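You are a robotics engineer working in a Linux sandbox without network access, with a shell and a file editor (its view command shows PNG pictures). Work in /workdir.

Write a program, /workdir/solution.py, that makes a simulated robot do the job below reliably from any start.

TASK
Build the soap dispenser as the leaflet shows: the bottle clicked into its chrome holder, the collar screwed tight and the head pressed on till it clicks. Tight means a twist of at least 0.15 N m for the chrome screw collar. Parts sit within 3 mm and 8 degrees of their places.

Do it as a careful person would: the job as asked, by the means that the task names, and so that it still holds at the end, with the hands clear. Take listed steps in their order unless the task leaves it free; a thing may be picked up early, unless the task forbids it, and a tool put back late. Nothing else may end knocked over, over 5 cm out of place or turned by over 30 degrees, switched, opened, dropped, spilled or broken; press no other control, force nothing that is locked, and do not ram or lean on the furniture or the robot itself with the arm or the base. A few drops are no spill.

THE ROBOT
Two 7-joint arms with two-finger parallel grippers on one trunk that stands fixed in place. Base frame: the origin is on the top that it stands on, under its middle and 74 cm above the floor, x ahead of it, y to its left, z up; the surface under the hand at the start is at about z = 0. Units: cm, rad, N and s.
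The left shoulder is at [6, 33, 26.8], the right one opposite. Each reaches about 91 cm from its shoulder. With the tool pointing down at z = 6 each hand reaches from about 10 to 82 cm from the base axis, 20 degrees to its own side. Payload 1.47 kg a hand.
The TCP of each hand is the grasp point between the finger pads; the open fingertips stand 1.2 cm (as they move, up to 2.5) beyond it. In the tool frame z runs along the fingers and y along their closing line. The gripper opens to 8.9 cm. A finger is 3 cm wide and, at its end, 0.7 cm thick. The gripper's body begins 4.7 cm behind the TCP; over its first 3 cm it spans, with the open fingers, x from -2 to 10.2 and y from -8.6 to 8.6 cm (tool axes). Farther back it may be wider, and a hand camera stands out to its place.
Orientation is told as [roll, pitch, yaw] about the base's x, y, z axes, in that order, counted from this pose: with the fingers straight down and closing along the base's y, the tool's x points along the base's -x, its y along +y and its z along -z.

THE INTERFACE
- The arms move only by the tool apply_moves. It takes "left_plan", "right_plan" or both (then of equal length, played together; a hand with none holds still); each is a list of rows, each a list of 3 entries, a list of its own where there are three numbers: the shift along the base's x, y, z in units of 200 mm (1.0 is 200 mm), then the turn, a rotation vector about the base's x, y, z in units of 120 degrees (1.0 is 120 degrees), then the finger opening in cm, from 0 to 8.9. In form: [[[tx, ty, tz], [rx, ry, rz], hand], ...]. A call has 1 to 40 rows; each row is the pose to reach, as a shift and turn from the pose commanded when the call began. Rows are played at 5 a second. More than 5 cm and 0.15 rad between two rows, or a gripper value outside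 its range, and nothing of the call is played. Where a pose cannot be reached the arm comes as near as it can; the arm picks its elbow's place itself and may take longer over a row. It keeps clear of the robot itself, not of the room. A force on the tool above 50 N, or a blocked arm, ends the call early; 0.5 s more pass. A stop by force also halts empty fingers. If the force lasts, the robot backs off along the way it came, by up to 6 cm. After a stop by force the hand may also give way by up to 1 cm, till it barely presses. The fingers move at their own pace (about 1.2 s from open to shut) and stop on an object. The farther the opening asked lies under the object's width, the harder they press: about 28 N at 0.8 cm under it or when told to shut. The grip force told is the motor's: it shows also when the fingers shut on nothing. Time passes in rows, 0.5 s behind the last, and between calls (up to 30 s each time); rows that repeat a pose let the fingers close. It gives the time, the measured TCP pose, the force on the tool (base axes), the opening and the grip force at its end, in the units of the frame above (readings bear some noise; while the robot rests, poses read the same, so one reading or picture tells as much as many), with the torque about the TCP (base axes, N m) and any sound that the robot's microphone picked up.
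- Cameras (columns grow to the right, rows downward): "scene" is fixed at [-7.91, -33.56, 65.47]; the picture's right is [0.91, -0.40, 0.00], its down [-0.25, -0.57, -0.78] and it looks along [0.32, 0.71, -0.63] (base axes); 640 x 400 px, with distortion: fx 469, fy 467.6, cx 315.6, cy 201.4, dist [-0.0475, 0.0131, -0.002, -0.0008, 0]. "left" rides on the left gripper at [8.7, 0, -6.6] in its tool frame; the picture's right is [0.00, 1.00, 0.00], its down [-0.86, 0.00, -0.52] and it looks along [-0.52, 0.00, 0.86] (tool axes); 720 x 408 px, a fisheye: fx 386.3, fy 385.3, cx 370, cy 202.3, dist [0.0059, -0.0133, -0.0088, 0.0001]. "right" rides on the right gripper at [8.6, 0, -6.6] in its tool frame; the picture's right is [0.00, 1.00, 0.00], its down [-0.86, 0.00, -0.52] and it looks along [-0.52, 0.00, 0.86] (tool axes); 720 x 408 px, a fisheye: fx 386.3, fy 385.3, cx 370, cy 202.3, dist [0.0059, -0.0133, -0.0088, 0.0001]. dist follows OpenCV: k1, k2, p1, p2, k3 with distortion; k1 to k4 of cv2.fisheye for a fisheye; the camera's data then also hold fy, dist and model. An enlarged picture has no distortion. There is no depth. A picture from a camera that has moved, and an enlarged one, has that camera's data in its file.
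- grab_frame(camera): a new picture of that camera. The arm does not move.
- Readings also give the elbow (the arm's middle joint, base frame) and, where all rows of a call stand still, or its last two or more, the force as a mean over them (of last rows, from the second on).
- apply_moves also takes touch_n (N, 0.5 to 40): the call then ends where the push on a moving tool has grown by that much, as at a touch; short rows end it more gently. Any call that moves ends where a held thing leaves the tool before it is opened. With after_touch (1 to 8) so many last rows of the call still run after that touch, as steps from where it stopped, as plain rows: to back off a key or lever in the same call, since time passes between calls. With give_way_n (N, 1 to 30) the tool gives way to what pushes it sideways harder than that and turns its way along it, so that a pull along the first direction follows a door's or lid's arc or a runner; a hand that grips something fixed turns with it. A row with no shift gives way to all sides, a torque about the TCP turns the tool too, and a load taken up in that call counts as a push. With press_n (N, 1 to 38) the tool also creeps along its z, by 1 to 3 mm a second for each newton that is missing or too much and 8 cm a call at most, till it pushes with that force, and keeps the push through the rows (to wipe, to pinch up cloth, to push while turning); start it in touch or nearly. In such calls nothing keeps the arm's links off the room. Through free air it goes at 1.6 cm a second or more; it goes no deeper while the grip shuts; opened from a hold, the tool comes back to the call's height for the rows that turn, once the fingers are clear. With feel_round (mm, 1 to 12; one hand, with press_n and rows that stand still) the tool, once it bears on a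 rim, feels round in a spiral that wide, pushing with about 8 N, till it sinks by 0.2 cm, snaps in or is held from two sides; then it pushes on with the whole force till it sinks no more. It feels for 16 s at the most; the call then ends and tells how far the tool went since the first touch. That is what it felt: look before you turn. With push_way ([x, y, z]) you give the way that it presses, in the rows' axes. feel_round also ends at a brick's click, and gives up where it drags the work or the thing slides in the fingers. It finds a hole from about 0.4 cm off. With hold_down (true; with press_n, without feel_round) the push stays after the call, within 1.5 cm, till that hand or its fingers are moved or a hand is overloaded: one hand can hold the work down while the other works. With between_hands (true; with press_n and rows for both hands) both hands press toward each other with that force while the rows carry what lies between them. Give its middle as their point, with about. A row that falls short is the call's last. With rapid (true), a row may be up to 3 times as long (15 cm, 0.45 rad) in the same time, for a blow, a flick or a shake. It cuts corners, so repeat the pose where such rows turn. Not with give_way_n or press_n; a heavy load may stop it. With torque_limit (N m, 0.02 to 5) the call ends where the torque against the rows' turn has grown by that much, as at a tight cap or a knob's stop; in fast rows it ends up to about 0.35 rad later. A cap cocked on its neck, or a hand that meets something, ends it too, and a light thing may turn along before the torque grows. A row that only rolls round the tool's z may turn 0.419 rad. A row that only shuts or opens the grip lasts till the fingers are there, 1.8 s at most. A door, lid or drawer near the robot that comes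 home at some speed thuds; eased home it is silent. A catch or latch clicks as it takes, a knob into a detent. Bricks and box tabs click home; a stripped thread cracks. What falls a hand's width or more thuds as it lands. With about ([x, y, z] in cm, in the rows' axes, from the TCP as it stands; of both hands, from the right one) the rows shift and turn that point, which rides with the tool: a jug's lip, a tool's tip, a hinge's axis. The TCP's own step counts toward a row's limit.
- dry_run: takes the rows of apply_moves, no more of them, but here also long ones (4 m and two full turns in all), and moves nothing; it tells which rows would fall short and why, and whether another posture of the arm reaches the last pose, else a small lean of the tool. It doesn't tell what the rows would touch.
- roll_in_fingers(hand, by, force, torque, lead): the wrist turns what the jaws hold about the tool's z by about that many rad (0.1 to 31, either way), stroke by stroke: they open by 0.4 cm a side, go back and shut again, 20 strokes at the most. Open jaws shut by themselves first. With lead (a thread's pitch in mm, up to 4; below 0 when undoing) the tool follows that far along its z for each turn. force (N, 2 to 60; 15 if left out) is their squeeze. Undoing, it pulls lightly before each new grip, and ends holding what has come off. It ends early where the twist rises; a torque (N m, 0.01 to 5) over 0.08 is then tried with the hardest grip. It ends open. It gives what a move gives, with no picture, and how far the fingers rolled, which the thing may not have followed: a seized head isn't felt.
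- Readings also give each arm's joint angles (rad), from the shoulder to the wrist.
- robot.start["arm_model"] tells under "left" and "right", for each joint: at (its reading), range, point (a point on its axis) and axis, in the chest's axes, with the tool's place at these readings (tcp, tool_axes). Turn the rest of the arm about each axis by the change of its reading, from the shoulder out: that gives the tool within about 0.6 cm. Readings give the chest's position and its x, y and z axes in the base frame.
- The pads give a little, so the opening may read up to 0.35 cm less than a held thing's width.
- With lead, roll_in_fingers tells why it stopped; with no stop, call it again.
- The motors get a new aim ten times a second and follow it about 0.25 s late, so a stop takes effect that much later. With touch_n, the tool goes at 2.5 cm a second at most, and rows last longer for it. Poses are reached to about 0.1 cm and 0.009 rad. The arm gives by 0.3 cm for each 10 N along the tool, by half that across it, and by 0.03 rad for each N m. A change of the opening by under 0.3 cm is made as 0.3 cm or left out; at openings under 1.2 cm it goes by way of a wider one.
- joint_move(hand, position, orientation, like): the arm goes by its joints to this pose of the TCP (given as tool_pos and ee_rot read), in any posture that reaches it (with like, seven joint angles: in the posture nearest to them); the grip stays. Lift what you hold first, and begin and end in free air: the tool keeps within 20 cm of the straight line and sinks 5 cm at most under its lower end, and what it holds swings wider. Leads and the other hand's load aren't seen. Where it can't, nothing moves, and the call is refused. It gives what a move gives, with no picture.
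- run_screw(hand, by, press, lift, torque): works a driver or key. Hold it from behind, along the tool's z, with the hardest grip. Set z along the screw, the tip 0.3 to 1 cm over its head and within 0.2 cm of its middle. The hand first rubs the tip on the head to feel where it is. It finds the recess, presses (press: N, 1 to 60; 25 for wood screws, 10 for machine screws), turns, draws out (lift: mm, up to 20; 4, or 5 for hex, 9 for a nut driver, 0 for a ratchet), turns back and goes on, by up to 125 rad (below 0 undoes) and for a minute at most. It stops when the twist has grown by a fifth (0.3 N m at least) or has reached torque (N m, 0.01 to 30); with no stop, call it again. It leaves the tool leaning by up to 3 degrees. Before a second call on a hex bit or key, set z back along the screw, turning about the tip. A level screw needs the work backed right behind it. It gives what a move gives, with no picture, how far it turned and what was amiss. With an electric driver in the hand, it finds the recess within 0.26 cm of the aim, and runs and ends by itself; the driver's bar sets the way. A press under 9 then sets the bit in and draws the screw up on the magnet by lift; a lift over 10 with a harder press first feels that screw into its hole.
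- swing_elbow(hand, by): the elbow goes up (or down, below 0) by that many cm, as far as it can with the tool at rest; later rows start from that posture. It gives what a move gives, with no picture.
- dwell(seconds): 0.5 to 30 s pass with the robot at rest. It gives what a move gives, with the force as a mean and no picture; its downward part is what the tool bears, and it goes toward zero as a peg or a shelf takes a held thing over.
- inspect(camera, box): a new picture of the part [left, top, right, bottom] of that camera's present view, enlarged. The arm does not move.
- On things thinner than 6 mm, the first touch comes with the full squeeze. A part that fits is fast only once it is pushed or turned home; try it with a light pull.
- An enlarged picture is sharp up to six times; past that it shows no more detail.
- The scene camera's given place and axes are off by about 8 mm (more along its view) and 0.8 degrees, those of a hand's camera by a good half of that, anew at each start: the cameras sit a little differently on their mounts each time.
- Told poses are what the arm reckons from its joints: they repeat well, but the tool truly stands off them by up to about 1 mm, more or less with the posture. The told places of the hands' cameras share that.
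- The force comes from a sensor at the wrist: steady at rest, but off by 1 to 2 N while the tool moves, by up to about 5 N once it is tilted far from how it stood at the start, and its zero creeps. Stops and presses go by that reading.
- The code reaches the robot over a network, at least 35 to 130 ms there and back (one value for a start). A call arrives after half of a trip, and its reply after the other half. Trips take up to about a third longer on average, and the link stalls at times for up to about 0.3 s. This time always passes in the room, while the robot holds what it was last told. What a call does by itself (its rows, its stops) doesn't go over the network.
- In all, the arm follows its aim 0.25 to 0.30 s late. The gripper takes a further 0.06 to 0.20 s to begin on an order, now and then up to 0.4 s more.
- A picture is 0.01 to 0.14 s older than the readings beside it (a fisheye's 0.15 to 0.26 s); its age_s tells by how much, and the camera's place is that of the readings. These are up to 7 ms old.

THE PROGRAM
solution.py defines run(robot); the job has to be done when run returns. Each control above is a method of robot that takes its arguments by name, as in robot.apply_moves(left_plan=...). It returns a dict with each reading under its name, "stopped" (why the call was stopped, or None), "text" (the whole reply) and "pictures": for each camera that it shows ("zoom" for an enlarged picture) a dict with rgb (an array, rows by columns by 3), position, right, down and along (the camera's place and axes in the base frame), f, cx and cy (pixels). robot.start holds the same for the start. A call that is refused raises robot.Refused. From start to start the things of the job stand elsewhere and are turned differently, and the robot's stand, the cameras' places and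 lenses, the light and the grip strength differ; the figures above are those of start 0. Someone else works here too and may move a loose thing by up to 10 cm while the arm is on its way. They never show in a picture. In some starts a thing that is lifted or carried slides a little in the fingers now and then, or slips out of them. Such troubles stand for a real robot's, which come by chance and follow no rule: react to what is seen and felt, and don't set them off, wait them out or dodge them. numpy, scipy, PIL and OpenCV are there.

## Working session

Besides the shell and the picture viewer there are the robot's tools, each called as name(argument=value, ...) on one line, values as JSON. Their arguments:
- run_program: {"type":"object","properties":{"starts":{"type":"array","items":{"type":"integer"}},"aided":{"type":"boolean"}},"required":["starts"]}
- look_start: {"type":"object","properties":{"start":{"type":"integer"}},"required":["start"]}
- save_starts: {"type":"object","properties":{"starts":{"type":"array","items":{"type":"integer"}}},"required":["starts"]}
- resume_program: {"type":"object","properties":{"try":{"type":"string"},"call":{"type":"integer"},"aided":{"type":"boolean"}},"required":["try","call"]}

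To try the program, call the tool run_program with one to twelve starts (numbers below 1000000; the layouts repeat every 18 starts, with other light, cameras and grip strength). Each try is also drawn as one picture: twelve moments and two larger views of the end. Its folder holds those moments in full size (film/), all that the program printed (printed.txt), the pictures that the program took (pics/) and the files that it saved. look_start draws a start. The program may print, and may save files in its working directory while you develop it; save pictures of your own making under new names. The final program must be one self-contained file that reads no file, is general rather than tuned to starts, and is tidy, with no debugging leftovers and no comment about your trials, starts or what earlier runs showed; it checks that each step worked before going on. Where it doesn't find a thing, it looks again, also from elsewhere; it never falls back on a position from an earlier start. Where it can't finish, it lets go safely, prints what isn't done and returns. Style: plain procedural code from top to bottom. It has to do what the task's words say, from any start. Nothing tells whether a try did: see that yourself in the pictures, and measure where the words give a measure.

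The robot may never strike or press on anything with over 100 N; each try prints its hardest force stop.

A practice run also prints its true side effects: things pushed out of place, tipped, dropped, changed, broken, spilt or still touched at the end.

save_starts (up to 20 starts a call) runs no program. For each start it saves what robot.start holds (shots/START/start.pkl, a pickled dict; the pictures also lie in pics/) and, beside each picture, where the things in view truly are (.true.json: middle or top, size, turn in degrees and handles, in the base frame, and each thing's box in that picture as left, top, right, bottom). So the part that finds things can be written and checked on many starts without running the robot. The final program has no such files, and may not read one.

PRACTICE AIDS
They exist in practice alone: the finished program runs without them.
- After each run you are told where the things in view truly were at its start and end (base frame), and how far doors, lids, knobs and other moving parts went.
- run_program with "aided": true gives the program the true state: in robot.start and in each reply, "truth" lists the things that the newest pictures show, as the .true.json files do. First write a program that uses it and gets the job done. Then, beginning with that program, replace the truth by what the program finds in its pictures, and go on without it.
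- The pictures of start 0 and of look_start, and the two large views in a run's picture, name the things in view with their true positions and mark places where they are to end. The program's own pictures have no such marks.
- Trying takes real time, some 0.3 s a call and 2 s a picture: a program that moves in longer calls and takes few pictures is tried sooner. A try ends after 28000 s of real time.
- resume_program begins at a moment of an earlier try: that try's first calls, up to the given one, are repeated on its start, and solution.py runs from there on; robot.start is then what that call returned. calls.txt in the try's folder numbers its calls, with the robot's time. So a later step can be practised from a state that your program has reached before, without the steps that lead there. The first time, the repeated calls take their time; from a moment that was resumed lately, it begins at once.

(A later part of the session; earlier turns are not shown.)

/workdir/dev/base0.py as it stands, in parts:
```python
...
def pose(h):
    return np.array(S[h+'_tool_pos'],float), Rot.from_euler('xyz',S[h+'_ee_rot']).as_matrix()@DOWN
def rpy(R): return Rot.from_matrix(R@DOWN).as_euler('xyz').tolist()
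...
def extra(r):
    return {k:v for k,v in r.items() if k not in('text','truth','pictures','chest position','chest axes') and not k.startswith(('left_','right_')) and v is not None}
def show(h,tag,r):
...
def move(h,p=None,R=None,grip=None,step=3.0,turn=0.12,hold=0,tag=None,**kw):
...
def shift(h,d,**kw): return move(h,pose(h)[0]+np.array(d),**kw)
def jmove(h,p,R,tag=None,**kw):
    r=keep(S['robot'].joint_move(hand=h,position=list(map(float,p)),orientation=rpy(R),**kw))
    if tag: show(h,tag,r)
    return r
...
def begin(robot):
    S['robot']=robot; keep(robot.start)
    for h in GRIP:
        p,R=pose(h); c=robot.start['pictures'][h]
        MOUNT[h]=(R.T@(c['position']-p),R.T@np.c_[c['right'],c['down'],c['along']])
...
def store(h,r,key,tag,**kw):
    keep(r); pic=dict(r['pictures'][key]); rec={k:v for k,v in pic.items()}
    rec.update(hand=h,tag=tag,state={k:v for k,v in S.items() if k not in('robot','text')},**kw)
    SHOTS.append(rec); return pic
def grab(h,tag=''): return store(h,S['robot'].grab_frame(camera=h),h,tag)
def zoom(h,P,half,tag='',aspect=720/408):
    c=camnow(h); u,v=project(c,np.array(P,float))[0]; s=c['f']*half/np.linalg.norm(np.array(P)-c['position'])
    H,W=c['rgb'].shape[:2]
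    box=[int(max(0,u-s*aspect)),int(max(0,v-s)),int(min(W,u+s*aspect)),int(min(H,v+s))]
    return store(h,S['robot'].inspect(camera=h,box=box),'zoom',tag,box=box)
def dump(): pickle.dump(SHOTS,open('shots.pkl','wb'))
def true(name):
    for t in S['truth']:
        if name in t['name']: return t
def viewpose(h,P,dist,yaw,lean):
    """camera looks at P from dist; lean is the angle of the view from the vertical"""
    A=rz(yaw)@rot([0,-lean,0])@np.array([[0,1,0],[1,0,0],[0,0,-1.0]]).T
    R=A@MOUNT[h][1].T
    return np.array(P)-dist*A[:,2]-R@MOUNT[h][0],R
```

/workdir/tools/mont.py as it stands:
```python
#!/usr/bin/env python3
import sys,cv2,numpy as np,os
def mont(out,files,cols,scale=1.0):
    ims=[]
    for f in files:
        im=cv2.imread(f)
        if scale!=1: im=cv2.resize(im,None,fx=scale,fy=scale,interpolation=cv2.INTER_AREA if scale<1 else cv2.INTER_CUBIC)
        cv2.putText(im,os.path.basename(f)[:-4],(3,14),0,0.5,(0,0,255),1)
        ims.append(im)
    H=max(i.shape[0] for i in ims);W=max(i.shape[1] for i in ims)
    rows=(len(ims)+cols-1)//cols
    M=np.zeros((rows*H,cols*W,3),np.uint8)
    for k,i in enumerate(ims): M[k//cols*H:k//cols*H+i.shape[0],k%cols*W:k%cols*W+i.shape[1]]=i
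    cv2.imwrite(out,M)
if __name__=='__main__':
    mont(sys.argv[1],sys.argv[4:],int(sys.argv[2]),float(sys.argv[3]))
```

```bash
cd /workdir; cat > dev/vis0.py <<'EOF'
import numpy as np, cv2
from scipy.spatial.transform import Rotation as Rot
DOWN=np.diag([-1.0,1.0,-1.0])
def rot(v): return Rot.from_rotvec(v).as_matrix()
def unit(v): return v/(np.linalg.norm(v,axis=-1,keepdims=True)+1e-12)
def frame(p=(0,0,0),R=np.eye(3)):
    T=np.eye(4);T[:3,:3]=R;T[:3,3]=p;return T
def put(T,P): return P@T[:3,:3].T+T[:3,3]
inv=np.linalg.inv
def loft(levels,n=40,at=np.eye(4)):
    """levels: (r,z) or (hx,hy,rc,z), counter-clockwise in the r-z plane"""
    a=(np.arange(n)+.5)*2*np.pi/n;c,s=np.cos(a),np.sin(a);G=[]
    for l in levels:
        hx,hy,rc,z=l if len(l)==4 else (l[0],l[0],l[0],l[1])
        G.append(np.c_[np.sign(c)*(hx-rc)+rc*c,np.sign(s)*(hy-rc)+rc*s,np.full(n,z)])
    return put(at,np.array(G))
def shape(grids,step=0.15,like=None):
    Q=[];E=[]
    for G in grids:
        H=np.roll(G,-1,1)
        q=np.stack([G[:-1],H[:-1],H[1:],G[1:]],2)
        N=unit(np.cross(q[:,:,2]-q[:,:,0],q[:,:,3]-q[:,:,1]))
        Q.append(np.concatenate([q,N[:,:,None]],2).reshape(-1,5,3))
        E.append(np.stack([G[:-1],H[:-1],N,np.roll(N,1,0)],2).reshape(-1,4,3))
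        E.append(np.stack([G[:-1],G[1:],N,np.roll(N,1,1)],2).reshape(-1,4,3))
    Q=np.vstack(Q);E=np.vstack(E)
    L=np.linalg.norm(E[:,1]-E[:,0],axis=1)
    cnt=np.ceil(L/step-0.02).astype(int) if like is None else like['cnt']
    i=np.repeat(np.arange(len(E)),cnt);t=(np.arange(len(i))-np.repeat(np.cumsum(cnt)-cnt,cnt)+.5)/cnt[i]
    e=E[i]
    return dict(cnt=cnt,Q=Q[:,:4],QN=Q[:,4],P=e[:,0]+t[:,None]*(e[:,1]-e[:,0]),T=unit(e[:,1]-e[:,0]),N1=e[:,2],N2=e[:,3],sharp=(e[:,2]*e[:,3]).sum(1)<0.88,W=L[i]/cnt[i])
def hidden(sh,c,P):
    front=((c-sh['Q'][:,0])*sh['QN']).sum(1)>0
    Q=sh['Q'][front]-c;N=sh['QN'][front];D=(P-c).astype(np.float32)
    hit=D@N.T.astype(np.float32)<((Q[:,0]*N).sum(1)-0.01).astype(np.float32)
    for k in range(4): hit&=D@np.cross(Q[:,k],Q[:,(k+1)%4]).T.astype(np.float32)<=0
    return hit.any(1)
def visible(sh,c):
    D=c-sh['P'];a=(D*sh['N1']).sum(1)>0;b=(D*sh['N2']).sum(1)>0
    i=np.nonzero((a!=b)|(sh['sharp']&a))[0]
    return i[~hidden(sh,c,sh['P'][i])]
def pix(pic,P): return P[...,:2]/P[...,2:]*pic['f']+[pic['cx'],pic['cy']]
def prep(pic,sig=0.8):
    I=cv2.GaussianBlur(np.log(pic['rgb'].astype(np.float32)+25),(0,0),sig)
    pic['gx']=cv2.Sobel(I,-1,1,0,scale=1/8);pic['gy']=cv2.Sobel(I,-1,0,1,scale=1/8)
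def sample(I,uv):
    return cv2.remap(I,uv[...,0].astype(np.float32),uv[...,1].astype(np.float32),cv2.INTER_LINEAR)
def match(pic,uv,n,reach,weak=0.012):
    s=np.arange(-int(reach)-1,int(reach)+2)
    X=uv[:,None]+s[None,:,None]*n[:,None]
    gx,gy=sample(pic['gx'],X),sample(pic['gy'],X)
    nx,ny=n[:,0,None,None],n[:,1,None,None]
    g=np.linalg.norm(gx*nx+gy*ny,axis=2);h=np.linalg.norm(gy*nx-gx*ny,axis=2)
    m=g[:,1:-1];peak=(m>=g[:,:-2])&(m>g[:,2:])&(m>2*h[:,1:-1])
    w=peak*m**2/(m**2+weak**2)
    k=(w*m**0.3*np.exp(-(s[1:-1]/reach)**2*1.5)).argmax(1);r=np.arange(len(k))
    a,b,c=g[r,k],g[r,k+1],g[r,k+2]
    return s[k+1]+np.clip(0.5*(a-c)/(a-2*b+c-1e-9),-.5,.5),w[r,k]
def edges2d(pic,sh,T,i):
    P=put(T,sh['P'][i]);uv=pix(pic,P);t=unit(pix(pic,P+0.01*sh['T'][i]@T[:3,:3].T)-uv)
    return uv,np.c_[-t[:,1],t[:,0]]
EOF
cat > dev/geo0.py <<'EOF'
from vis0 import *
PAR=dict(
 seal=dict(R=1.9,zf=0.6,Rs=1.5,Ri=1.15,Rc=1.28,zc=0.78),
 collar=dict(R=2.3,z1=2.05,R2=2.15,z2=2.2,Rb=0.85,z3=3.32,R3=0.78,Rh=0.55),
 head=dict(Rs=0.8,z1=2.4,R=1.55,z2=2.65,R2=1.4,y1=2.5,n1=2.0,y2=3.8,n2=1.7,y3=4.8,n3=1.1,Rn=0.3,Rt=.22),
 chamber=dict(Rt=0.25,z1=5.6,Rb=1.1,z2=6.2,z3=10.7,Rf=1.65,Rc=0.98,Ri=0.85),
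 piston=dict(z1=1.3,z2=1.45,R2=0.65,Rr=0.5,z3=5.9,Rt=0.4,z4=6.65,R4=0.3),
 ball=dict(R=0.55),
 spring=dict(R=0.8,Ri=0.66),
 bottle=dict(h0=2.6,z0=0.3,rc=1.0,z1=8.5,z2=9.7,Rn=1.9,Ri=1.55),
 holder=dict(hb=3.7,rb=1.6,zb=0.5,ho=3.65,ro=1.6,z1=3.2,z2=4.1,hi=3.1,ri=1.1,ht=3.5,hc=3.3,z3=4.25,zc=4.0,tx=5.7,ty=1.1,tz=0.25,sx=4.75,sr=0.45,sz=0.5,px=3.35,pr=0.18),
)
def box(x0,x1,y0,y1,z0,z1):
    hx,hy=(x1-x0)/2,(y1-y0)/2
    return loft([(0,z0),(hx,hy,0,z0),(hx,hy,0,z1),(0,z1)],4,frame([x0+hx,y0+hy,0]))
def pipe(pts,rs,n=16):
    pts=np.array(pts,float);d=unit(np.gradient(pts,axis=0));G=[]
    for p,t,r in zip(pts,d,rs):
        G.append(loft([(r,0)],n,frame(p,np.c_[[1,0,0],np.cross(t,[1,0,0]),t]))[0])
    return np.array([np.tile(pts[0],(n,1))]+G+[np.tile(pts[-1],(n,1))])
def grids(name,p):
    g=type('P',(),p)
    if name=='seal': return [loft([(g.Ri,0),(g.Rs,0),(g.Rs,g.zf),(g.R,g.zf),(g.R,.9),(g.Rc,.9),(g.Ri,g.zc),(g.Ri,0)])]
    if name=='collar': return [loft([(0,0),(g.R,0),(g.R,g.z1),(g.R2,g.z2),(g.Rb,g.z2),(g.Rb,g.z3),(g.R3,3.4),(g.Rh,3.4),(g.Rh,1.9),(0,1.9)])]
    if name=='head': return [loft([(0,0),(g.Rs,0),(g.Rs,g.z1),(g.R,g.z1),(g.R,g.z2),(g.R2,2.8),(0,2.8)]),pipe([(0,-.5,2.0),(0,-g.y1,g.n1),(0,-g.y2,g.n2),(0,-g.y3,g.n3)],np.linspace(g.Rn,g.Rt,4))]
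    if name=='chamber': return [loft([(0,0),(g.Rt,0),(g.Rt,g.z1),(g.Rb,g.z2),(g.Rb,g.z3),(g.Rf,g.z3),(g.Rf,11),(g.Rc,11),(g.Ri,10.87),(g.Ri,6.5),(0,6)])]
    if name=='piston': return [loft([(0,1),(.8,1),(.8,g.z1),(g.R2,g.z2),(g.Rr,g.z2),(g.Rr,g.z3),(g.Rt,g.z3),(g.Rt,g.z4),(g.R4,6.8),(0,6.8)])]
    if name=='ball': return [loft([(g.R*np.sin(a),.55-g.R*np.cos(a)) for a in np.linspace(0,np.pi,17)],32)]
    if name=='spring': return [loft([(g.Ri,0),(g.R,0),(g.R,2.6),(g.Ri,2.6),(g.Ri,0)])]
    if name=='bottle': return [loft([(0,0),(g.h0,g.h0,g.rc-.3,0),(2.9,2.9,g.rc,g.z0),(2.9,2.9,g.rc,g.z1),(g.Rn,g.z2),(g.Rn,11.4),(g.Ri,11.4),(g.Ri,9),(0,9)])]
    if name=='holder':
        sq=lambda h,r,z:(h,h,r,z)
        G=[loft([(0,0),sq(g.hb,g.rb,0),sq(g.hb,g.rb,g.zb-.15),sq(g.hb-.15,g.rb-.15,g.zb),(0,g.zb)]),
           loft([sq(g.hi,g.ri,g.z1),sq(g.ho,g.ro,g.z1),sq(g.ho,g.ro,g.z2),sq(g.ht,g.ro+g.ht-g.ho,g.z3),sq(g.hc,g.ri+g.hc-g.hi,g.z3),sq(g.hi,g.ri,g.zc),sq(g.hi,g.ri,g.z1)]),
           box(-g.tx,g.tx,-g.ty,g.ty,0,g.tz)]
        for s in(-1,1):
            G.append(loft([(0,0),(g.sr,0),(g.sr,g.sz),(0,g.sz)],20,frame([s*g.sx,0,0])))
            for q in([s*g.px,0,0],[0,s*g.px,0]): G.append(loft([(0,0.2),(g.pr,0.2),(g.pr,3.6),(0,3.6)],16,frame(q)))
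        return G
HEIGHT=dict(seal=.9,collar=3.4,head=2.8,chamber=11,piston=6.8,ball=1.1,spring=2.6,bottle=11.4)
EOF
cat > dev/ba0.py <<'EOF'
import pickle,sys,copy
from geo0 import *
np.set_printoptions(precision=4,suppress=True,linewidth=200)
M0=frame([8.65,0,-6.62],rot([-0.4252,-0.4252,1.5277]))
def delta(x): return frame(x[:3],rot(x[3:6]))
def toolT(s,mode):
    h=s['hand'];st=s['state']
    if mode=='cam': return frame(s['position'],Rot.from_matrix(np.c_[s['right'],s['down'],s['along']]).as_matrix())@inv(M0)
    return frame(st[h+'_tool_pos'],Rot.from_euler('xyz',st[h+'_ee_rot']).as_matrix()@DOWN)
class BA:
    """variables: dict key->value; obs: (shot,name,instance)"""
    def __init__(s,obs,poses,mode='cam'):
        s.obs=obs;s.poses=poses;s.mode=mode;s.x={};s.sig={};s.par=copy.deepcopy(PAR)
        for k,(sh,n,inst) in enumerate(obs):
            if 'gx' not in sh: prep(sh)
            s.add(('m',sh['hand']),[.5]*3+[.01]*3+[.01]);s.add(('j',id(sh)),[.02]*3+[.0007]*3)
    def add(s,k,sig): s.x[k]=np.zeros(len(sig));s.sig[k]=np.array(sig,float)
    def shp(s,n,x,like=None):
        p=s.par[n];d=x.get(('g',n),np.zeros(len(p)))
        return shape(grids(n,{k:v+e for (k,v),e in zip(p.items(),d)}),like=like)
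    def rel(s,o,x):
        sh,n,inst=o;m=x[('m',sh['hand'])]
        O=s.poses[inst];d=x.get(('p',inst),np.zeros(6));O=frame(O[:3,3]+d[:3],rot(d[3:])@O[:3,:3])
        C=M0@delta(m)
        if not inst.startswith('@'): C=toolT(sh,s.mode)@delta(x[('j',id(sh))])@C
        return dict(sh,f=sh['f']*(1+m[6]),cx=sh['cx']-.5,cy=sh['cy']-.5),inv(C)@O
    def step(s,reach_cm,verbose=False):
        keys=list(s.x);off=dict(zip(keys,np.cumsum([0]+[len(s.x[k]) for k in keys])));N=sum(len(v) for v in s.x.values())
        sig=np.hstack([s.sig[k] for k in keys]);H=np.diag(1/sig**2);b=-np.hstack([s.x[k] for k in keys])/sig**2
        SH={};DS={}
        for o in s.obs:
            sh,n,inst=o
            if n not in SH:
                SH[n]=s.shp(n,s.x)
                if ('g',n) in s.x:
                    DS[n]=[s.shp(n,{('g',n):s.x[('g',n)]+1e-4*e},SH[n]) for e in np.eye(len(s.x[('g',n)]))]
            m=SH[n];pic,T=s.rel(o,s.x);i=visible(m,inv(T)[:3,3]);i=i[put(T,m['P'][i])[:,2]>1];uv,nn=edges2d(pic,m,T,i)
            ok=((uv>3)&(uv<716)).all(1);i,uv,nn=i[ok],uv[ok],nn[ok]
            if len(i)<5: continue
            z=put(T,m['P'][i])[:,2].mean();reach=max(2.0,reach_cm*pic['f']/z)
            d,w=match(pic,uv,nn,reach);w0=w;w=w/(1+(d/(0.4*reach))**2)/(0.5*reach)**2/4
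            if verbose: print(n,sh['hand'][0],'inl %.2f'%np.mean(w0*(abs(d)<1.5)),s.x[('j',id(sh))])
            J=np.zeros((len(i),N))
            for k in (('m',sh['hand']),('j',id(sh)),('p',inst)):
                if k not in s.x: continue
                for a,e in enumerate(np.eye(len(s.x[k]))):
                    x=dict(s.x);x[k]=x[k]+1e-5*e;p2,T2=s.rel(o,x)
                    J[:,off[k]+a]=((pix(p2,put(T2,m['P'][i]))-uv)*nn).sum(1)/1e-5
            for a,m2 in enumerate(DS.get(n,[])): J[:,off[('g',n)]+a]=((pix(pic,put(T,m2['P'][i]))-uv)*nn).sum(1)/1e-4
            H+=J.T@(J*w[:,None]);b+=J.T@(w*d)
        dx=np.linalg.solve(H,b);sd=np.sqrt(np.diag(inv(H)));s.sd={}
        for k in keys: s.x[k]=s.x[k]+dx[off[k]:off[k]+len(s.x[k])];s.sd[k]=sd[off[k]:off[k]+len(s.x[k])]
    def draw(s,o,size=400):
        sh,n,inst=o;m=s.shp(n,s.x);pic,T=s.rel(o,s.x);i=visible(m,inv(T)[:3,3]);uv,nn=edges2d(pic,m,T,i)
        uv=uv[((uv>0)&(uv<720)).all(1)]
        c=(uv.max(0)+uv.min(0))/2;r=(uv.max(0)-uv.min(0)).max()*.6;k=size/2/r
        im=cv2.warpAffine(sh['rgb'][:,:,::-1],np.array([[k,0,size/2-k*c[0]],[0,k,size/2-k*c[1]]]),(size,size),flags=cv2.INTER_CUBIC)
        for p in (uv-c)*k+size/2: cv2.circle(im,tuple(np.round(p*16).astype(int)),8,(0,0,255),-1,cv2.LINE_AA,4)
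        return im
    def report(s):
        for k,v in s.x.items():
            if k[0]=='m': print(k,v,'+-',s.sd[k])
            if k[0]=='p': print(k,s.poses[k[1]][:3,3]+v[:3],v[3:])
            if k[0]=='g': print(' %s=dict(%s),'%(k[1],','.join('%s=%.3f'%(a,b+e) for (a,b),e in zip(s.par[k[1]].items(),v))))
def tile(ims,cols):
    ims=list(ims)+[np.zeros_like(ims[0])]*(-len(ims)%cols)
    return np.vstack([np.hstack(ims[i:i+cols]) for i in range(0,len(ims),cols)])
def rz(a): return rot([0,0,np.radians(a)])
EOF
cat > dev/fit1.py <<'EOF'
from ba0 import *
sh=[s for s in pickle.load(open('../runs/004_start7/shots.pkl','rb')) if 'box' in s]
def lying(c,az,tilt,L):
    R=rz(az)@rot([0,np.radians(tilt),0]);return frame(np.array(c)-R[:,2]*L/2,R)
poses=dict(seal=frame([38.4,14.53,0]),collar=frame([15.9,22,0]),head=frame(np.array([28.2,16.6,0])+rz(-13)@[0,1.7,0],rz(-13)),
 piston=frame([16,-6.7,.8]),ball=frame([10.6,-7.5,1.93]),spring=frame([8,4.1,0]),holder=frame([20.8,10.5,0],rz(-90)),
 bottle=lying([31.5,30.8,2.9],170,90,11.4),chamber=lying([23.8,.7,1.0],199,83,11))
if __name__=='__main__':
  B=BA([(s,s['tag'],s['tag']) for s in sh],poses)
  allobs=B.obs
  B.obs=[o for o in allobs if o[1] in('seal','collar','piston','ball','chamber')]
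  for n in poses: B.add(('p',n),[.1,.1,.1,1e-5,1e-5,.05])
  for r in (.8,.8,.5,.5,.3,.3,.2,.2,.1,.1): B.step(r)
  B.report()
  B.obs=allobs
  B.sig[('p','holder')]=np.array([1,1,.1,1e-5,1e-5,.1])
  for r in (.5,.5,.3,.3,.2,.2,.1,.1): B.step(r)
  B.report()
  cv2.imwrite('/tmp/a.png',tile([B.draw(o,380) for o in [allobs[k] for k in (0,1,2,17,6,7,8,5,10,11,12,14,18,19,20,25)]],4))
EOF
cd dev; time python3 fit1.py
```

```text
('m', 'left') [-0.0346  0.2754 -0.2826  0.0073 -0.0028 -0.002  -0.0013] +- [0.1464 0.1049 0.232  0.0039 0.0057 0.0073 0.0088]
('m', 'right') [ 0.2622 -0.3305 -0.6605 -0.0184  0.0099  0.0093 -0.0018] +- [0.1054 0.0828 0.2265 0.0031 0.004  0.0058 0.0086]
('p', 'seal') [38.2091 14.618   0.0423] [-0.      0.     -0.0001]
('p', 'collar') [15.6884 22.0095  0.1574] [-0.     -0.      0.0019]
('p', 'head') [28.5824 18.2564  0.    ] [0. 0. 0.]
('p', 'piston') [15.974  -6.7194  0.8303] [-0.      0.      0.0046]
('p', 'ball') [10.6014 -7.5355  1.9635] [ 0.     -0.     -0.0004]
('p', 'spring') [8.  4.1 0. ] [0. 0. 0.]
('p', 'holder') [20.8 10.5  0. ] [0. 0. 0.]
('p', 'bottle') [37.1134 29.8102  2.9   ] [0. 0. 0.]
('p', 'chamber') [28.8879  2.4352  0.3027] [ 0.     -0.     -0.0088]
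('m', 'left') [-0.0784  0.4747 -0.4741  0.0148 -0.0008 -0.0003 -0.0008] +- [0.0727 0.0492 0.1876 0.0018 0.0028 0.0034 0.0073]
('m', 'right') [ 0.5509 -0.1927 -0.6823 -0.0138  0.0019  0.0053 -0.0049] +- [0.0695 0.0466 0.2009 0.0017 0.0026 0.0033 0.0076]
('p', 'seal') [38.2114 14.623   0.0544] [-0.      0.      0.0005]
('p', 'collar') [15.6755 22.0077  0.194 ] [-0.     -0.      0.0001]
('p', 'head') [28.3816 18.3174 -0.0055] [ 0.     -0.      0.0088]
('p', 'piston') [15.8681 -6.7398  0.8085] [ 0.     -0.      0.0044]
('p', 'ball') [10.5428 -7.5405  1.9593] [ 0.     -0.     -0.0002]
('p', 'spring') [ 7.8946  4.119  -0.0846] [ 0.     -0.      0.0033]
('p', 'holder') [20.6114 10.6682 -0.0557] [0.     0.     0.0017]
('p', 'bottle') [36.9618 29.9751  2.8339] [-0.      0.      0.0206]
('p', 'chamber') [28.7941  2.4474  0.3122] [-0.      0.     -0.0007]
real	0m3.554s
user	0m5.642s
sys	0m0.474s
```

View /tmp/a.png

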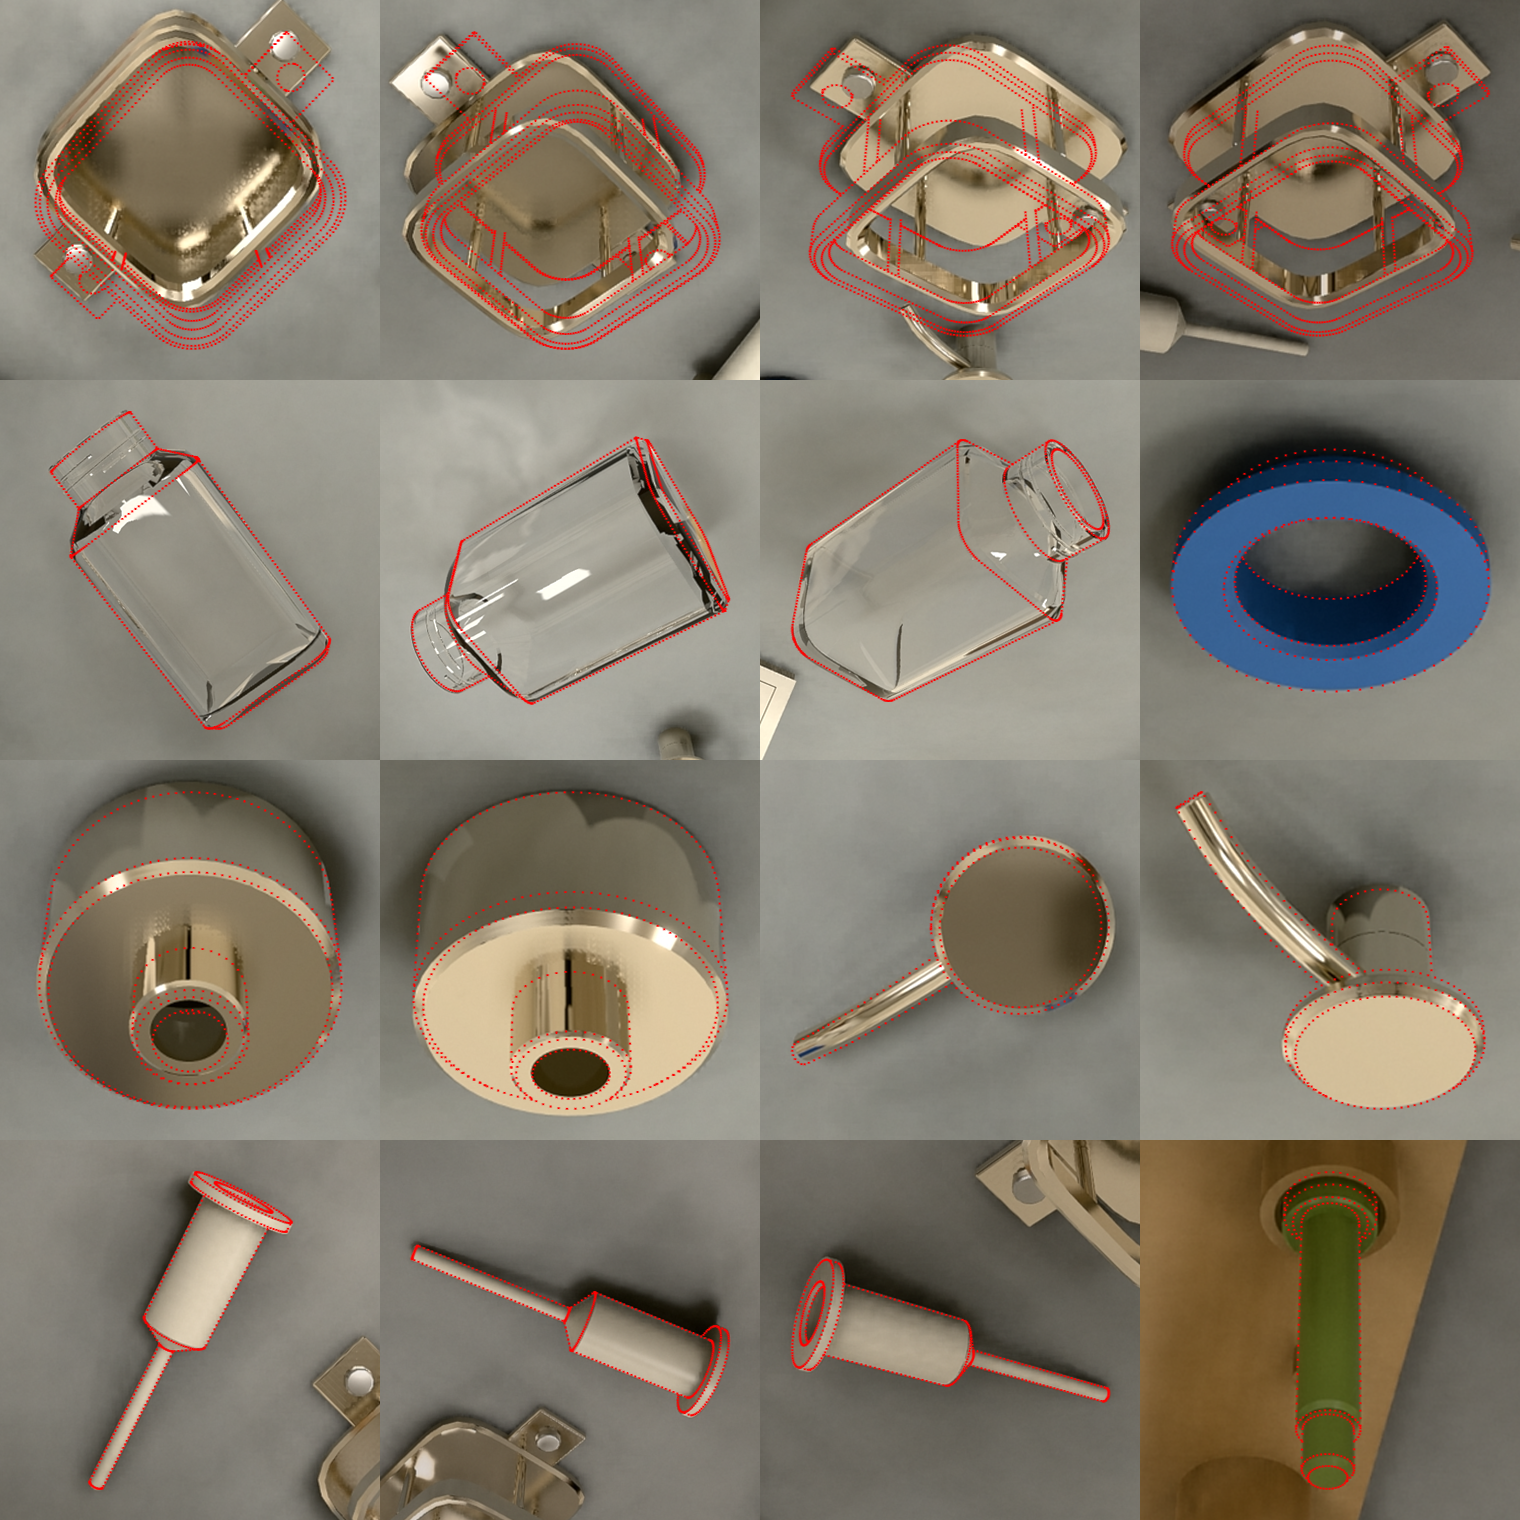

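```bash
cd /workdir; sed -i 's/aspect=720\/408/aspect=1.0/' dev/base0.py; cat > dev/e2.py <<'EOF'
def run(robot):
    begin(robot)
    T={n:np.array(true(n)['centre']) for n in ['seal','chamber','ball','spring','piston','bottle','collar','head','board']}
    T['holder']=np.array([27.0,-16.5,2.0])
    half={'holder':8,'bottle':7.5,'chamber':6.8,'piston':4.5,'head':4.3,'board':12,'ball':2.2,'spring':2.4}
    jmove('right',[30,-45,35],DOWN)
    for h,names in (('left',['seal','holder','bottle','collar']),('right',['seal','holder','head','chamber','ball','piston','board','spring'])):
        sg=1 if h=='right' else -1
        jmove(h,[33,12,22] if h=='left' else [40,2,22],rz(sg*0.8)@rot([0,0.5,0])@DOWN)
        for g in (8.9,6.0,3.5,1.5,0.0):
            move(h,grip=g,hold=2,tag='grip')
            box=[150,0,590,408] if g>5 else [270,208,470,408]
            store(h,robot.inspect(camera=h,box=box),'zoom','fingers',box=box)
        move(h,grip=8.9)
        for n in names:
            views=[(0.8,0.05,24),(2.0,0.5,22),(-0.5,0.8,28),(0.9,1.2,32)]
            if n in('seal',): views+=[(0.8,0.5,17),(2.6,0.3,40),(-1.0,0.3,36)]
            if n in('board',): views=[(0.3,0.05,34),(1.5,0.5,32),(-1.2,0.7,34),(-1.5,1.1,36)]
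            if n in('spring','ball','piston'): views=[(0.3,0.05,24),(1.5,0.5,24),(-1.2,0.8,26),(-1.6,1.15,32)]
            for yaw,lean,d in views:
                p,R=viewpose(h,T[n],d,sg*yaw,lean)
                try: jmove(h,p,R,tag=n)
                except robot.Refused as e: print(n,'refused',e); continue
                zoom(h,T[n],half.get(n,3.3),n)
        if h=='left': jmove(h,[30,20,35],DOWN)
    h='right'
    p,R=viewpose(h,T['seal'],17,0.8,0.54); jmove(h,p,R)
    for i in range(10):
        shift(h,[0.02,0,0] if i<7 else [-0.03,0,0],tag='small'); zoom(h,T['seal'],2.6,'small')
    for x,y,yaw in((25,-40,0),(25,-10,0.5)):
        p,R=viewpose(h,[x,y,0],55,yaw,0); jmove(h,p,R,tag='top')
        for box in ([0,0,720,408],[166,0,574,408]): store(h,robot.inspect(camera=h,box=box),'zoom','top',box=box)
    p,R=viewpose(h,[0,0,10],45,2.4,1.3); jmove(h,p,R,tag='stand'); zoom(h,[0,0,12],18,'stand')
    p,R=viewpose(h,[35,15,38],50,1.4,1.57); jmove(h,p,R,tag='hand')
    for yaw,g in((1.4-np.pi/2,8.9),(1.4-np.pi,8.9),(1.4-np.pi,2.0)):
        jmove('left',[35,15,28],rz(yaw)@DOWN); move('left',grip=g,hold=1); zoom(h,[35,15,40],16,'hand')
    dump()
EOF
cat dev/base0.py dev/e2.py > solution.py
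```

```text
(no output)
```

run_program(starts=[15], aided=true)

```text
start 15: the program ran to its end; ended at 215 s after 166 calls; force stops 0; side effects: none; picture: runs/006_start15/film.png
truly, at the start (base frame, cm): blue neck seal middle [30.5, -6.0, 0.5], turned -176.0 degrees; white pump chamber middle [49.7, -42.4, 1.0], turned -34.0 degrees; steel valve ball middle [27.6, -33.7, 2.5], turned -84.0 degrees; steel pump spring middle [15.8, -31.1, 1.3], turned -63.0 degrees; green pump piston middle [32.5, -35.9, 4.2], turned -84.0 degrees; frosted square bottle middle [14.6, -10.1, 2.9], turned -178.0 degrees; chrome screw collar middle [48.5, -11.2, 1.7], turned -8.0 degrees; chrome pump head middle [44.8, -25.7, 1.4], turned -121.0 degrees; leaflet middle [64.0, -8.2, 13.3], turned -86.0 degrees; wash bag middle [48.4, -71.8, 6.3], turned 6.0 degrees; pump parts board middle [30.8, -40.3, 4.4], turned -84.0 degrees
truly, at the end (base frame, cm): blue neck seal middle [30.5, -6.0, 0.5], turned -176.0 degrees; white pump chamber middle [49.7, -42.4, 1.0], turned -34.0 degrees; steel valve ball middle [27.6, -33.7, 2.5], turned -84.0 degrees; steel pump spring middle [15.8, -31.1, 1.3], turned -63.0 degrees; green pump piston middle [32.5, -35.9, 4.2], turned -84.0 degrees; frosted square bottle middle [14.6, -10.1, 2.9], turned -178.0 degrees; chrome screw collar middle [48.5, -11.2, 1.7], turned -8.0 degrees; chrome pump head middle [44.8, -25.7, 1.4], turned -121.0 degrees; wash bag middle [48.5, 34.1, 6.3], turned -6.0 degrees; leaflet middle [64.0, -8.2, 13.3], turned -86.0 degrees; pump parts board middle [30.8, -40.3, 4.4], turned -84.0 degrees
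g [12.66, -23.16, 15.29] [-0.002, -0.258, -1.197] F [0.3, 0.0, 0.4] M [0.04, 0.04, 0.03] o 8.87 0.1 {'t': 179.0}
spring [16.25, -12.8, 13.9] [0.0, -0.609, -1.6] F [0.2, 0.1, 0.7] M [0.07, 0.02, 0.02] o 8.87 0.1 {'t': 181.1}
small [30.51, -6.06, 8.51] [-0.003, 0.007, 0.801] F [-0.3, -0.4, 0.1] M [0.08, -0.05, 0.02] o 8.87 0.0 {'t': 185.7, "right joints allow a turn about the tool's z of": [0.698, -6.109]}
small [30.51, -6.05, 8.51] [-0.003, 0.007, 0.801] F [-0.1, -0.2, 0.1] M [0.05, -0.02, 0.02] o 8.87 0.1 {'t': 186.5, "right joints allow a turn about the tool's z of": [0.698, -6.109]}
small [30.6, -6.11, 8.47] [-0.003, 0.007, 0.801] F [0.0, -0.2, 0.3] M [0.04, 0.0, 0.02] o 8.87 0.1 {'t': 187.4, "right joints allow a turn about the tool's z of": [0.698, -6.109]}
small [30.6, -6.11, 8.48] [-0.003, 0.007, 0.801] F [-0.1, -0.2, 0.3] M [0.04, -0.02, 0.02] o 8.87 0.0 {'t': 188.2, "right joints allow a turn about the tool's z of": [0.698, -6.109]}
small [30.6, -6.11, 8.48] [-0.003, 0.007, 0.801] F [0.2, -0.2, 0.2] M [0.05, 0.02, 0.01] o 8.87 0.1 {'t': 189.1, "right joints allow a turn about the tool's z of": [0.698, -6.109]}
small [30.6, -6.11, 8.47] [-0.003, 0.007, 0.801] F [0.0, -0.4, 0.2] M [0.08, 0.0, 0.01] o 8.87 0.0 {'t': 189.9, "right joints allow a turn about the tool's z of": [0.698, -6.109]}
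small [30.65, -6.02, 8.5] [-0.003, 0.007, 0.801] F [-0.1, -0.4, 0.4] M [0.08, -0.02, 0.02] o 8.87 0.1 {'t': 190.7, "right joints allow a turn about the tool's z of": [0.698, -6.109]}
small [30.65, -6.02, 8.5] [-0.003, 0.007, 0.801] F [0.1, -0.3, 0.3] M [0.06, 0.01, 0.02] o 8.87 0.1 {'t': 191.6, "right joints allow a turn about the tool's z of": [0.698, -6.109]}
small [30.62, -6.12, 8.48] [-0.003, 0.005, 0.801] F [0.0, -0.3, 0.3] M [0.07, 0.0, 0.01] o 8.87 0.0 {'t': 192.4, "right joints allow a turn about the tool's z of": [0.698, -6.109]}
small [30.62, -6.11, 8.48] [-0.004, 0.007, 0.801] F [-0.2, -0.2, 0.2] M [0.07, -0.03, 0.01] o 8.87 0.2 {'t': 193.3, "right joints allow a turn about the tool's z of": [0.698, -6.109]}
top [29.03, -40.1, 44.89] [0.0, 0.536, -0.001] F [0.0, -0.3, 0.1] M [0.05, 0.01, 0.02] o 8.87 0.0 {'t': 195.5}
top [28.69, -8.14, 44.85] [-0.004, 0.543, 0.494] F [0.4, 0.0, 0.2] M [0.03, 0.04, 0.01] o 8.87 0.1 {'t': 197.8}
stand [24.05, -21.95, 23.28] [-0.003, -0.757, 2.401] F [0.2, -0.3, 0.2] M [0.04, -0.01, 0.02] o 8.87 0.0 {'t': 201.5}
hand [28.3, -24.28, 42.15] [0.003, -1.026, 1.396] F [-0.2, -0.3, 0.4] M [0.0, -0.01, 0.0] o 8.87 0.1 {'t': 203.3}
```

```bash
cd /workdir; ls runs; d=$(ls -d runs/*/ | tail -1); grep -i -E "refus|stopped" $d/printed.txt | cut -c1-200; tools/mont.py /tmp/a.png 4 0.68 $(ls $d/pics/*zoom.png | tail -8)
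```

```text
002_start7
003_start7
004_start7
006_start15
holder refused it found no way there; nothing moved
bottle refused it found no way there; nothing moved
bottle refused it found no way there; nothing moved
collar refused it found no way there; nothing moved
seal refused it found no way there; nothing moved
holder refused it found no way there; nothing moved
spring refused it found no way there; nothing moved
```

View /tmp/a.png

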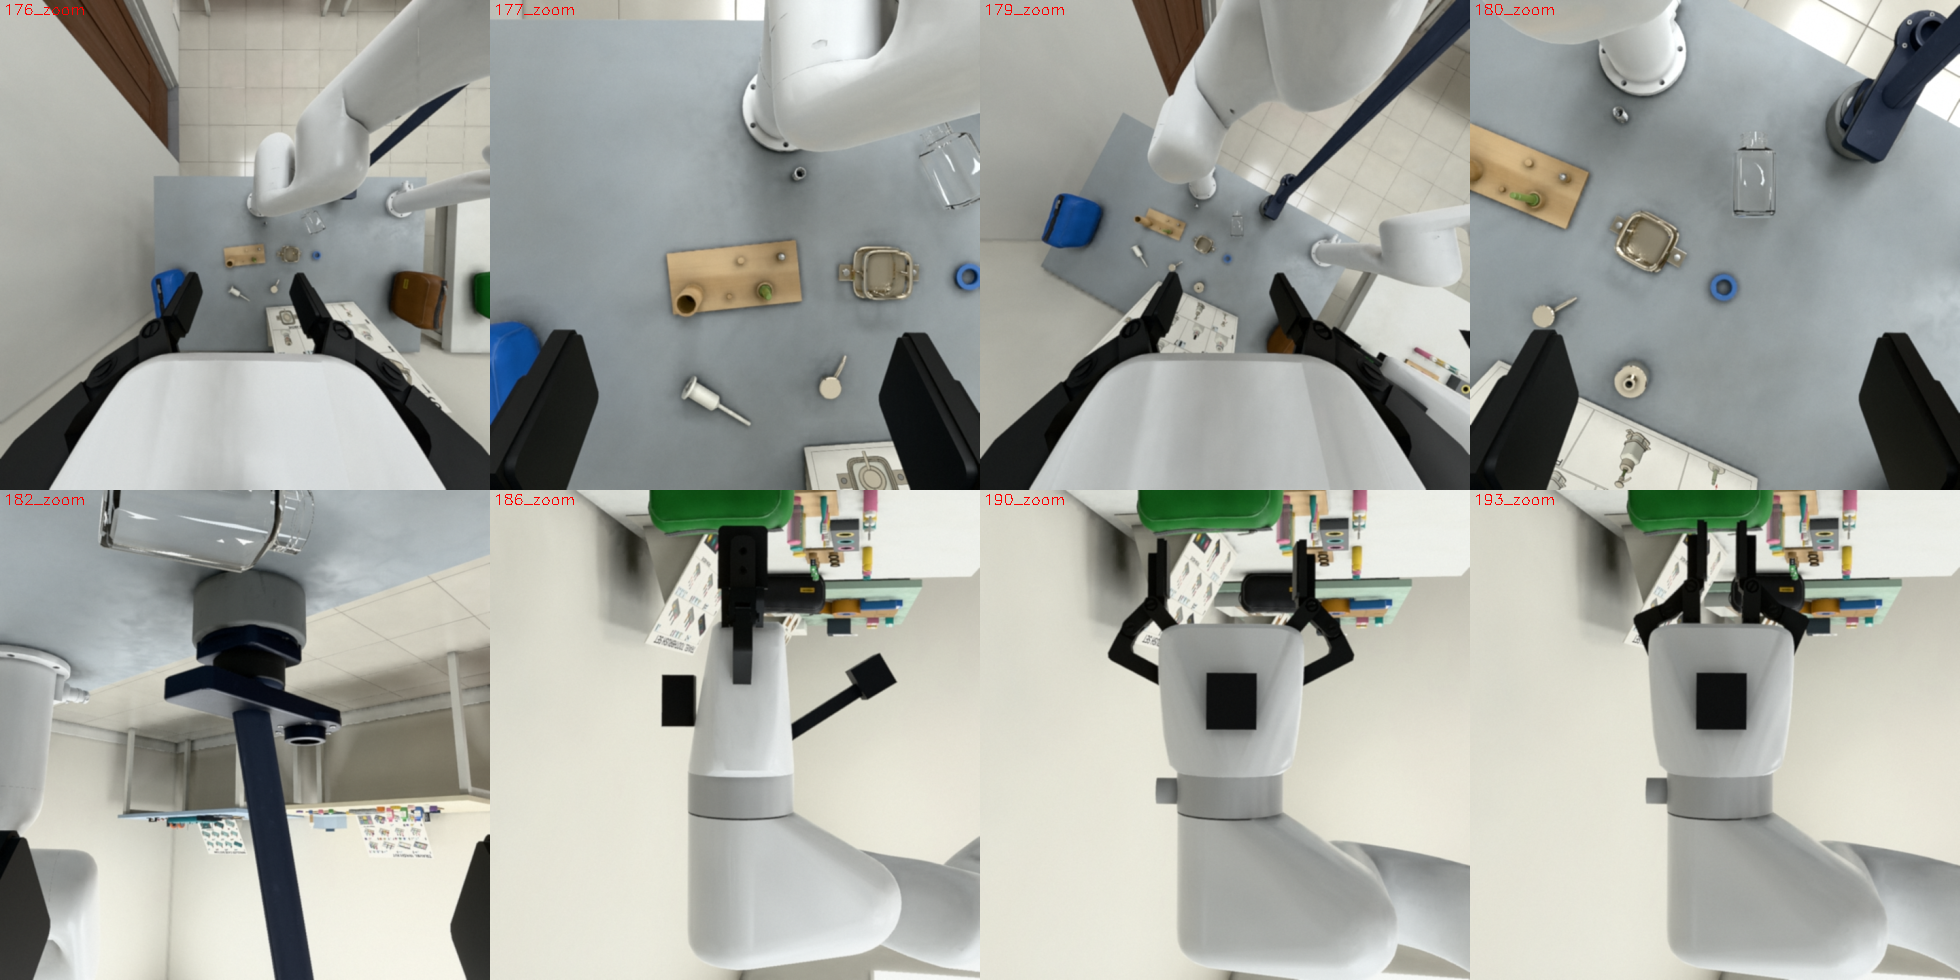

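```bash
cd /workdir/dev; cat > fit2.py <<'EOF'
from ba0 import *
from fit1 import lying
import fit1
sh=[s for s in pickle.load(open('../runs/006_start15/shots.pkl','rb')) if 'box' in s]
poses=dict(seal=frame([30.5,-6,0]),collar=frame([48.5,-11.2,0]),head=frame(np.array([44.8,-25.7,0])+rz(-121)@[0,1.7,0],rz(-121)),
 piston=frame([32.5,-35.9,.8]),ball=frame([27.6,-33.7,1.93]),spring=frame([15.8,-31.1,0]),holder=frame([29.1,-21.6,0],rz(-90)),
 bottle=lying([14.6,-10.1,2.9],208,90,11.4),chamber=lying([49.7,-42.4,1.0],236,83,11))
if __name__=='__main__':
  B=BA([(s,s['tag'],s['tag']) for s in sh if s['tag'] in poses],poses,sys.argv[1])
  B.par['collar'].update(z1=2.35,z2=2.5)
  allobs=B.obs
  B.obs=[o for o in allobs if o[1] in('seal',)]
  for n in poses: B.add(('p',n),[.15,.15,.1,1e-5,1e-5,.05])
  for r in (.8,.8,.5,.5,.3,.3,.2,.2,.1,.1,.05,.05): B.step(r)
  B.obs=allobs
  B.sig[('p','holder')]=np.array([1,1,.1,1e-5,1e-5,.1])
  for r in (.3,.3,.3,.2,.2,.1,.1): B.step(r)
  for n in poses: B.add(('g',n),[.1]*len(PAR[n]))
  for r in (.2,.15,.15,.1,.1,.07,.07,.05,.05,.03,.03): B.step(r)
  B.step(.03,True)
  B.report()
  pickle.dump(B.x,open('/tmp/x.pkl','wb'))
  sel=[o for o in allobs if o[1]=='holder'][:7]+[[o for o in allobs if o[1]==n][-1] for n in ('bottle','collar','head','chamber','ball','piston','spring')]+[allobs[3],[o for o in allobs if o[1]=='collar'][0]]
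  cv2.imwrite('/tmp/a.png',tile([B.draw(o,420) for o in sel],4))
  cv2.imwrite('/tmp/b.png',tile([cv2.resize((255*(s['rgb'][:,:,::-1]/255.)**.5).astype(np.uint8),(480,480)) for s in sh if s['tag']=='fingers'][5:9],4))
EOF
time python3 fit2.py cam
```

```text
seal l inl 0.93 [ 0.0078  0.0351 -0.0068 -0.0006  0.0001 -0.0002]
seal l inl 0.97 [-0.0098 -0.0227  0.0359  0.0004  0.0003  0.0001]
seal l inl 0.90 [ 0.0074  0.0251 -0.0054 -0.0005 -0.     -0.0002]
seal l inl 0.91 [ 0.015  -0.0527  0.001   0.0013  0.0002  0.0005]
seal l inl 0.96 [-0.029  -0.0179 -0.0263  0.0002 -0.0003  0.    ]
seal l inl 0.96 [-0.0331  0.0204 -0.0053 -0.0007 -0.001  -0.0003]
seal l inl 0.97 [ 0.0276  0.0168  0.015  -0.0005  0.001  -0.0002]
holder l inl 0.13 [-0.0023 -0.0035  0.0004  0.0001  0.      0.    ]
holder l inl 0.16 [-0.0137 -0.0067 -0.0082 -0.     -0.0004  0.0001]
holder l inl 0.16 [-0.0061  0.0072 -0.0072 -0.0002 -0.0003 -0.    ]
bottle l inl 0.53 [-0.0023  0.0007 -0.0221  0.     -0.0001 -0.    ]
bottle l inl 0.65 [ 0.0017 -0.0096  0.0152  0.0002  0.0001  0.0001]
collar l inl 0.83 [ 0.0399  0.0125  0.031   0.0003  0.0007 -0.    ]
collar l inl 0.86 [ 0.0348  0.005   0.001  -0.      0.0007 -0.0001]
collar l inl 0.82 [-0.0381 -0.0098 -0.0188  0.0001 -0.0009  0.0002]
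seal r inl 0.96 [-0.0172 -0.0461 -0.0221  0.0008 -0.0004  0.0002]
seal r inl 0.98 [ 0.0496  0.006   0.0204 -0.0001  0.0008 -0.    ]
seal r inl 0.94 [-0.0144  0.0249 -0.0044 -0.0005 -0.0002 -0.0002]
seal r inl 0.97 [-0.0406  0.0684 -0.0192 -0.0007 -0.0004  0.    ]
seal r inl 0.95 [ 0.0134 -0.0202  0.      0.0007  0.0004  0.0003]
seal r inl 0.96 [ 0.0054  0.0277  0.004  -0.0008  0.0003 -0.0003]
holder r inl 0.14 [-0.002   0.0001 -0.0069  0.0001 -0.0001  0.    ]
holder r inl 0.13 [ 0.004  -0.0039  0.0035  0.0001  0.0001 -0.    ]
holder r inl 0.11 [ 0.0088  0.0065  0.0132 -0.0002  0.0004 -0.0001]
head r inl 0.73 [ 0.0042  0.0017  0.006  -0.0002  0.      0.0002]
head r inl 0.83 [-0.0013 -0.0096  0.0013  0.0002 -0.0001  0.0001]
head r inl 0.86 [-0.002  -0.0049 -0.0004 -0.     -0.0001 -0.0002]
head r inl 0.81 [-0.0041  0.002  -0.0021 -0.     -0.0001 -0.    ]
chamber r inl 0.90 [ 0.0322 -0.0327  0.026   0.0002  0.0006  0.001 ]
chamber r inl 0.84 [-0.0264 -0.0268 -0.0257  0.0007 -0.0007 -0.0003]
chamber r inl 0.82 [-0.0154  0.0159  0.0051 -0.0002 -0.0003 -0.0003]
chamber r inl 0.84 [ 0.0163  0.0289  0.0053 -0.001   0.0002 -0.0005]
ball r inl 0.59 [ 0.0025  0.0002  0.0016 -0.      0.0001 -0.    ]
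ball r inl 0.88 [-0.0053 -0.0005 -0.0035  0.     -0.0001  0.    ]
ball r inl 0.86 [-0.0182  0.0033 -0.0113 -0.0001 -0.0004 -0.    ]
ball r inl 0.93 [ 0.0157 -0.0057  0.0099  0.0001  0.0005  0.0001]
piston r inl 0.86 [-0.0058  0.0055  0.004  -0.0003 -0.0003 -0.0001]
piston r inl 0.69 [ 0.0091 -0.0212  0.005   0.0004  0.0002  0.0001]
piston r inl 0.65 [ 0.0037  0.0075  0.0061 -0.0001  0.     -0.0001]
piston r inl 0.62 [-0.0105 -0.027  -0.0137  0.0007 -0.0003  0.0002]
spring r inl 0.53 [ 0.0018 -0.0042  0.0033  0.0001  0.0001  0.    ]
spring r inl 0.48 [-0.0037  0.0149 -0.0053 -0.0003 -0.0001 -0.0001]
spring r inl 0.42 [ 0.0006 -0.011  -0.0003  0.0003  0.      0.0001]
('m', 'left') [-0.1377  0.2548 -0.0634 -0.0024  0.0009  0.0024 -0.0108] +- [0.0251 0.0207 0.0471 0.0007 0.0009 0.0012 0.0019]
('m', 'right') [-0.0897 -0.4619 -0.0405 -0.0105 -0.005  -0.004  -0.0075] +- [0.0198 0.0177 0.0451 0.0006 0.0007 0.001  0.0019]
('p', 'seal') [30.438  -5.9539  0.003 ] [-0.      0.     -0.0026]
('p', 'collar') [ 48.4604 -11.193    0.0299] [-0.     -0.      0.0065]
('p', 'head') [ 46.1827 -26.5339  -0.0089] [-0.     0.    -0.002]
('p', 'piston') [ 32.4424 -35.9094   0.8171] [-0.      0.     -0.0279]
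('p', 'ball') [ 27.552  -33.6825   1.8917] [-0.     -0.      0.0011]
('p', 'spring') [ 15.6874 -31.0694  -0.0947] [-0.     -0.      0.0087]
('p', 'holder') [ 29.2372 -21.5761  -0.0614] [0.     0.     0.0248]
('p', 'bottle') [19.558  -7.2937  2.8177] [ 0.     -0.      0.0099]
('p', 'chamber') [ 52.6658 -37.9017   0.2803] [-0.      0.     -0.0061]
 seal=dict(R=1.919,zf=0.591,Rs=1.409,Ri=1.164,Rc=1.287,zc=0.774),
 collar=dict(R=2.296,z1=2.372,R2=2.144,z2=2.531,Rb=0.869,z3=3.332,R3=0.805,Rh=0.549),
 head=dict(Rs=0.857,z1=2.517,R=1.578,z2=2.655,R2=1.432,y1=2.495,n1=1.850,y2=3.782,n2=1.637,y3=4.730,n3=1.064,Rn=0.241,Rt=0.247),
 piston=dict(z1=1.273,z2=1.605,R2=0.822,Rr=0.495,z3=5.824,Rt=0.399,z4=6.669,R4=0.284),
 ball=dict(R=0.556),
 spring=dict(R=0.753,Ri=0.667),
 holder=dict(hb=3.667,rb=1.618,zb=0.504,ho=3.662,ro=1.610,z1=3.232,z2=4.074,hi=3.095,ri=1.071,ht=3.480,hc=3.313,z3=4.310,zc=4.020,tx=5.756,ty=1.088,tz=0.269,sx=4.717,sr=0.458,sz=0.497,px=3.331,pr=0.163),
 bottle=dict(h0=2.585,z0=0.265,rc=1.269,z1=8.620,z2=9.696,Rn=1.940,Ri=1.550),
 chamber=dict(Rt=0.267,z1=5.649,Rb=1.116,z2=6.293,z3=10.686,Rf=1.715,Rc=1.004,Ri=0.853),
real	0m9.501s
user	0m16.941s
sys	0m0.755s
```

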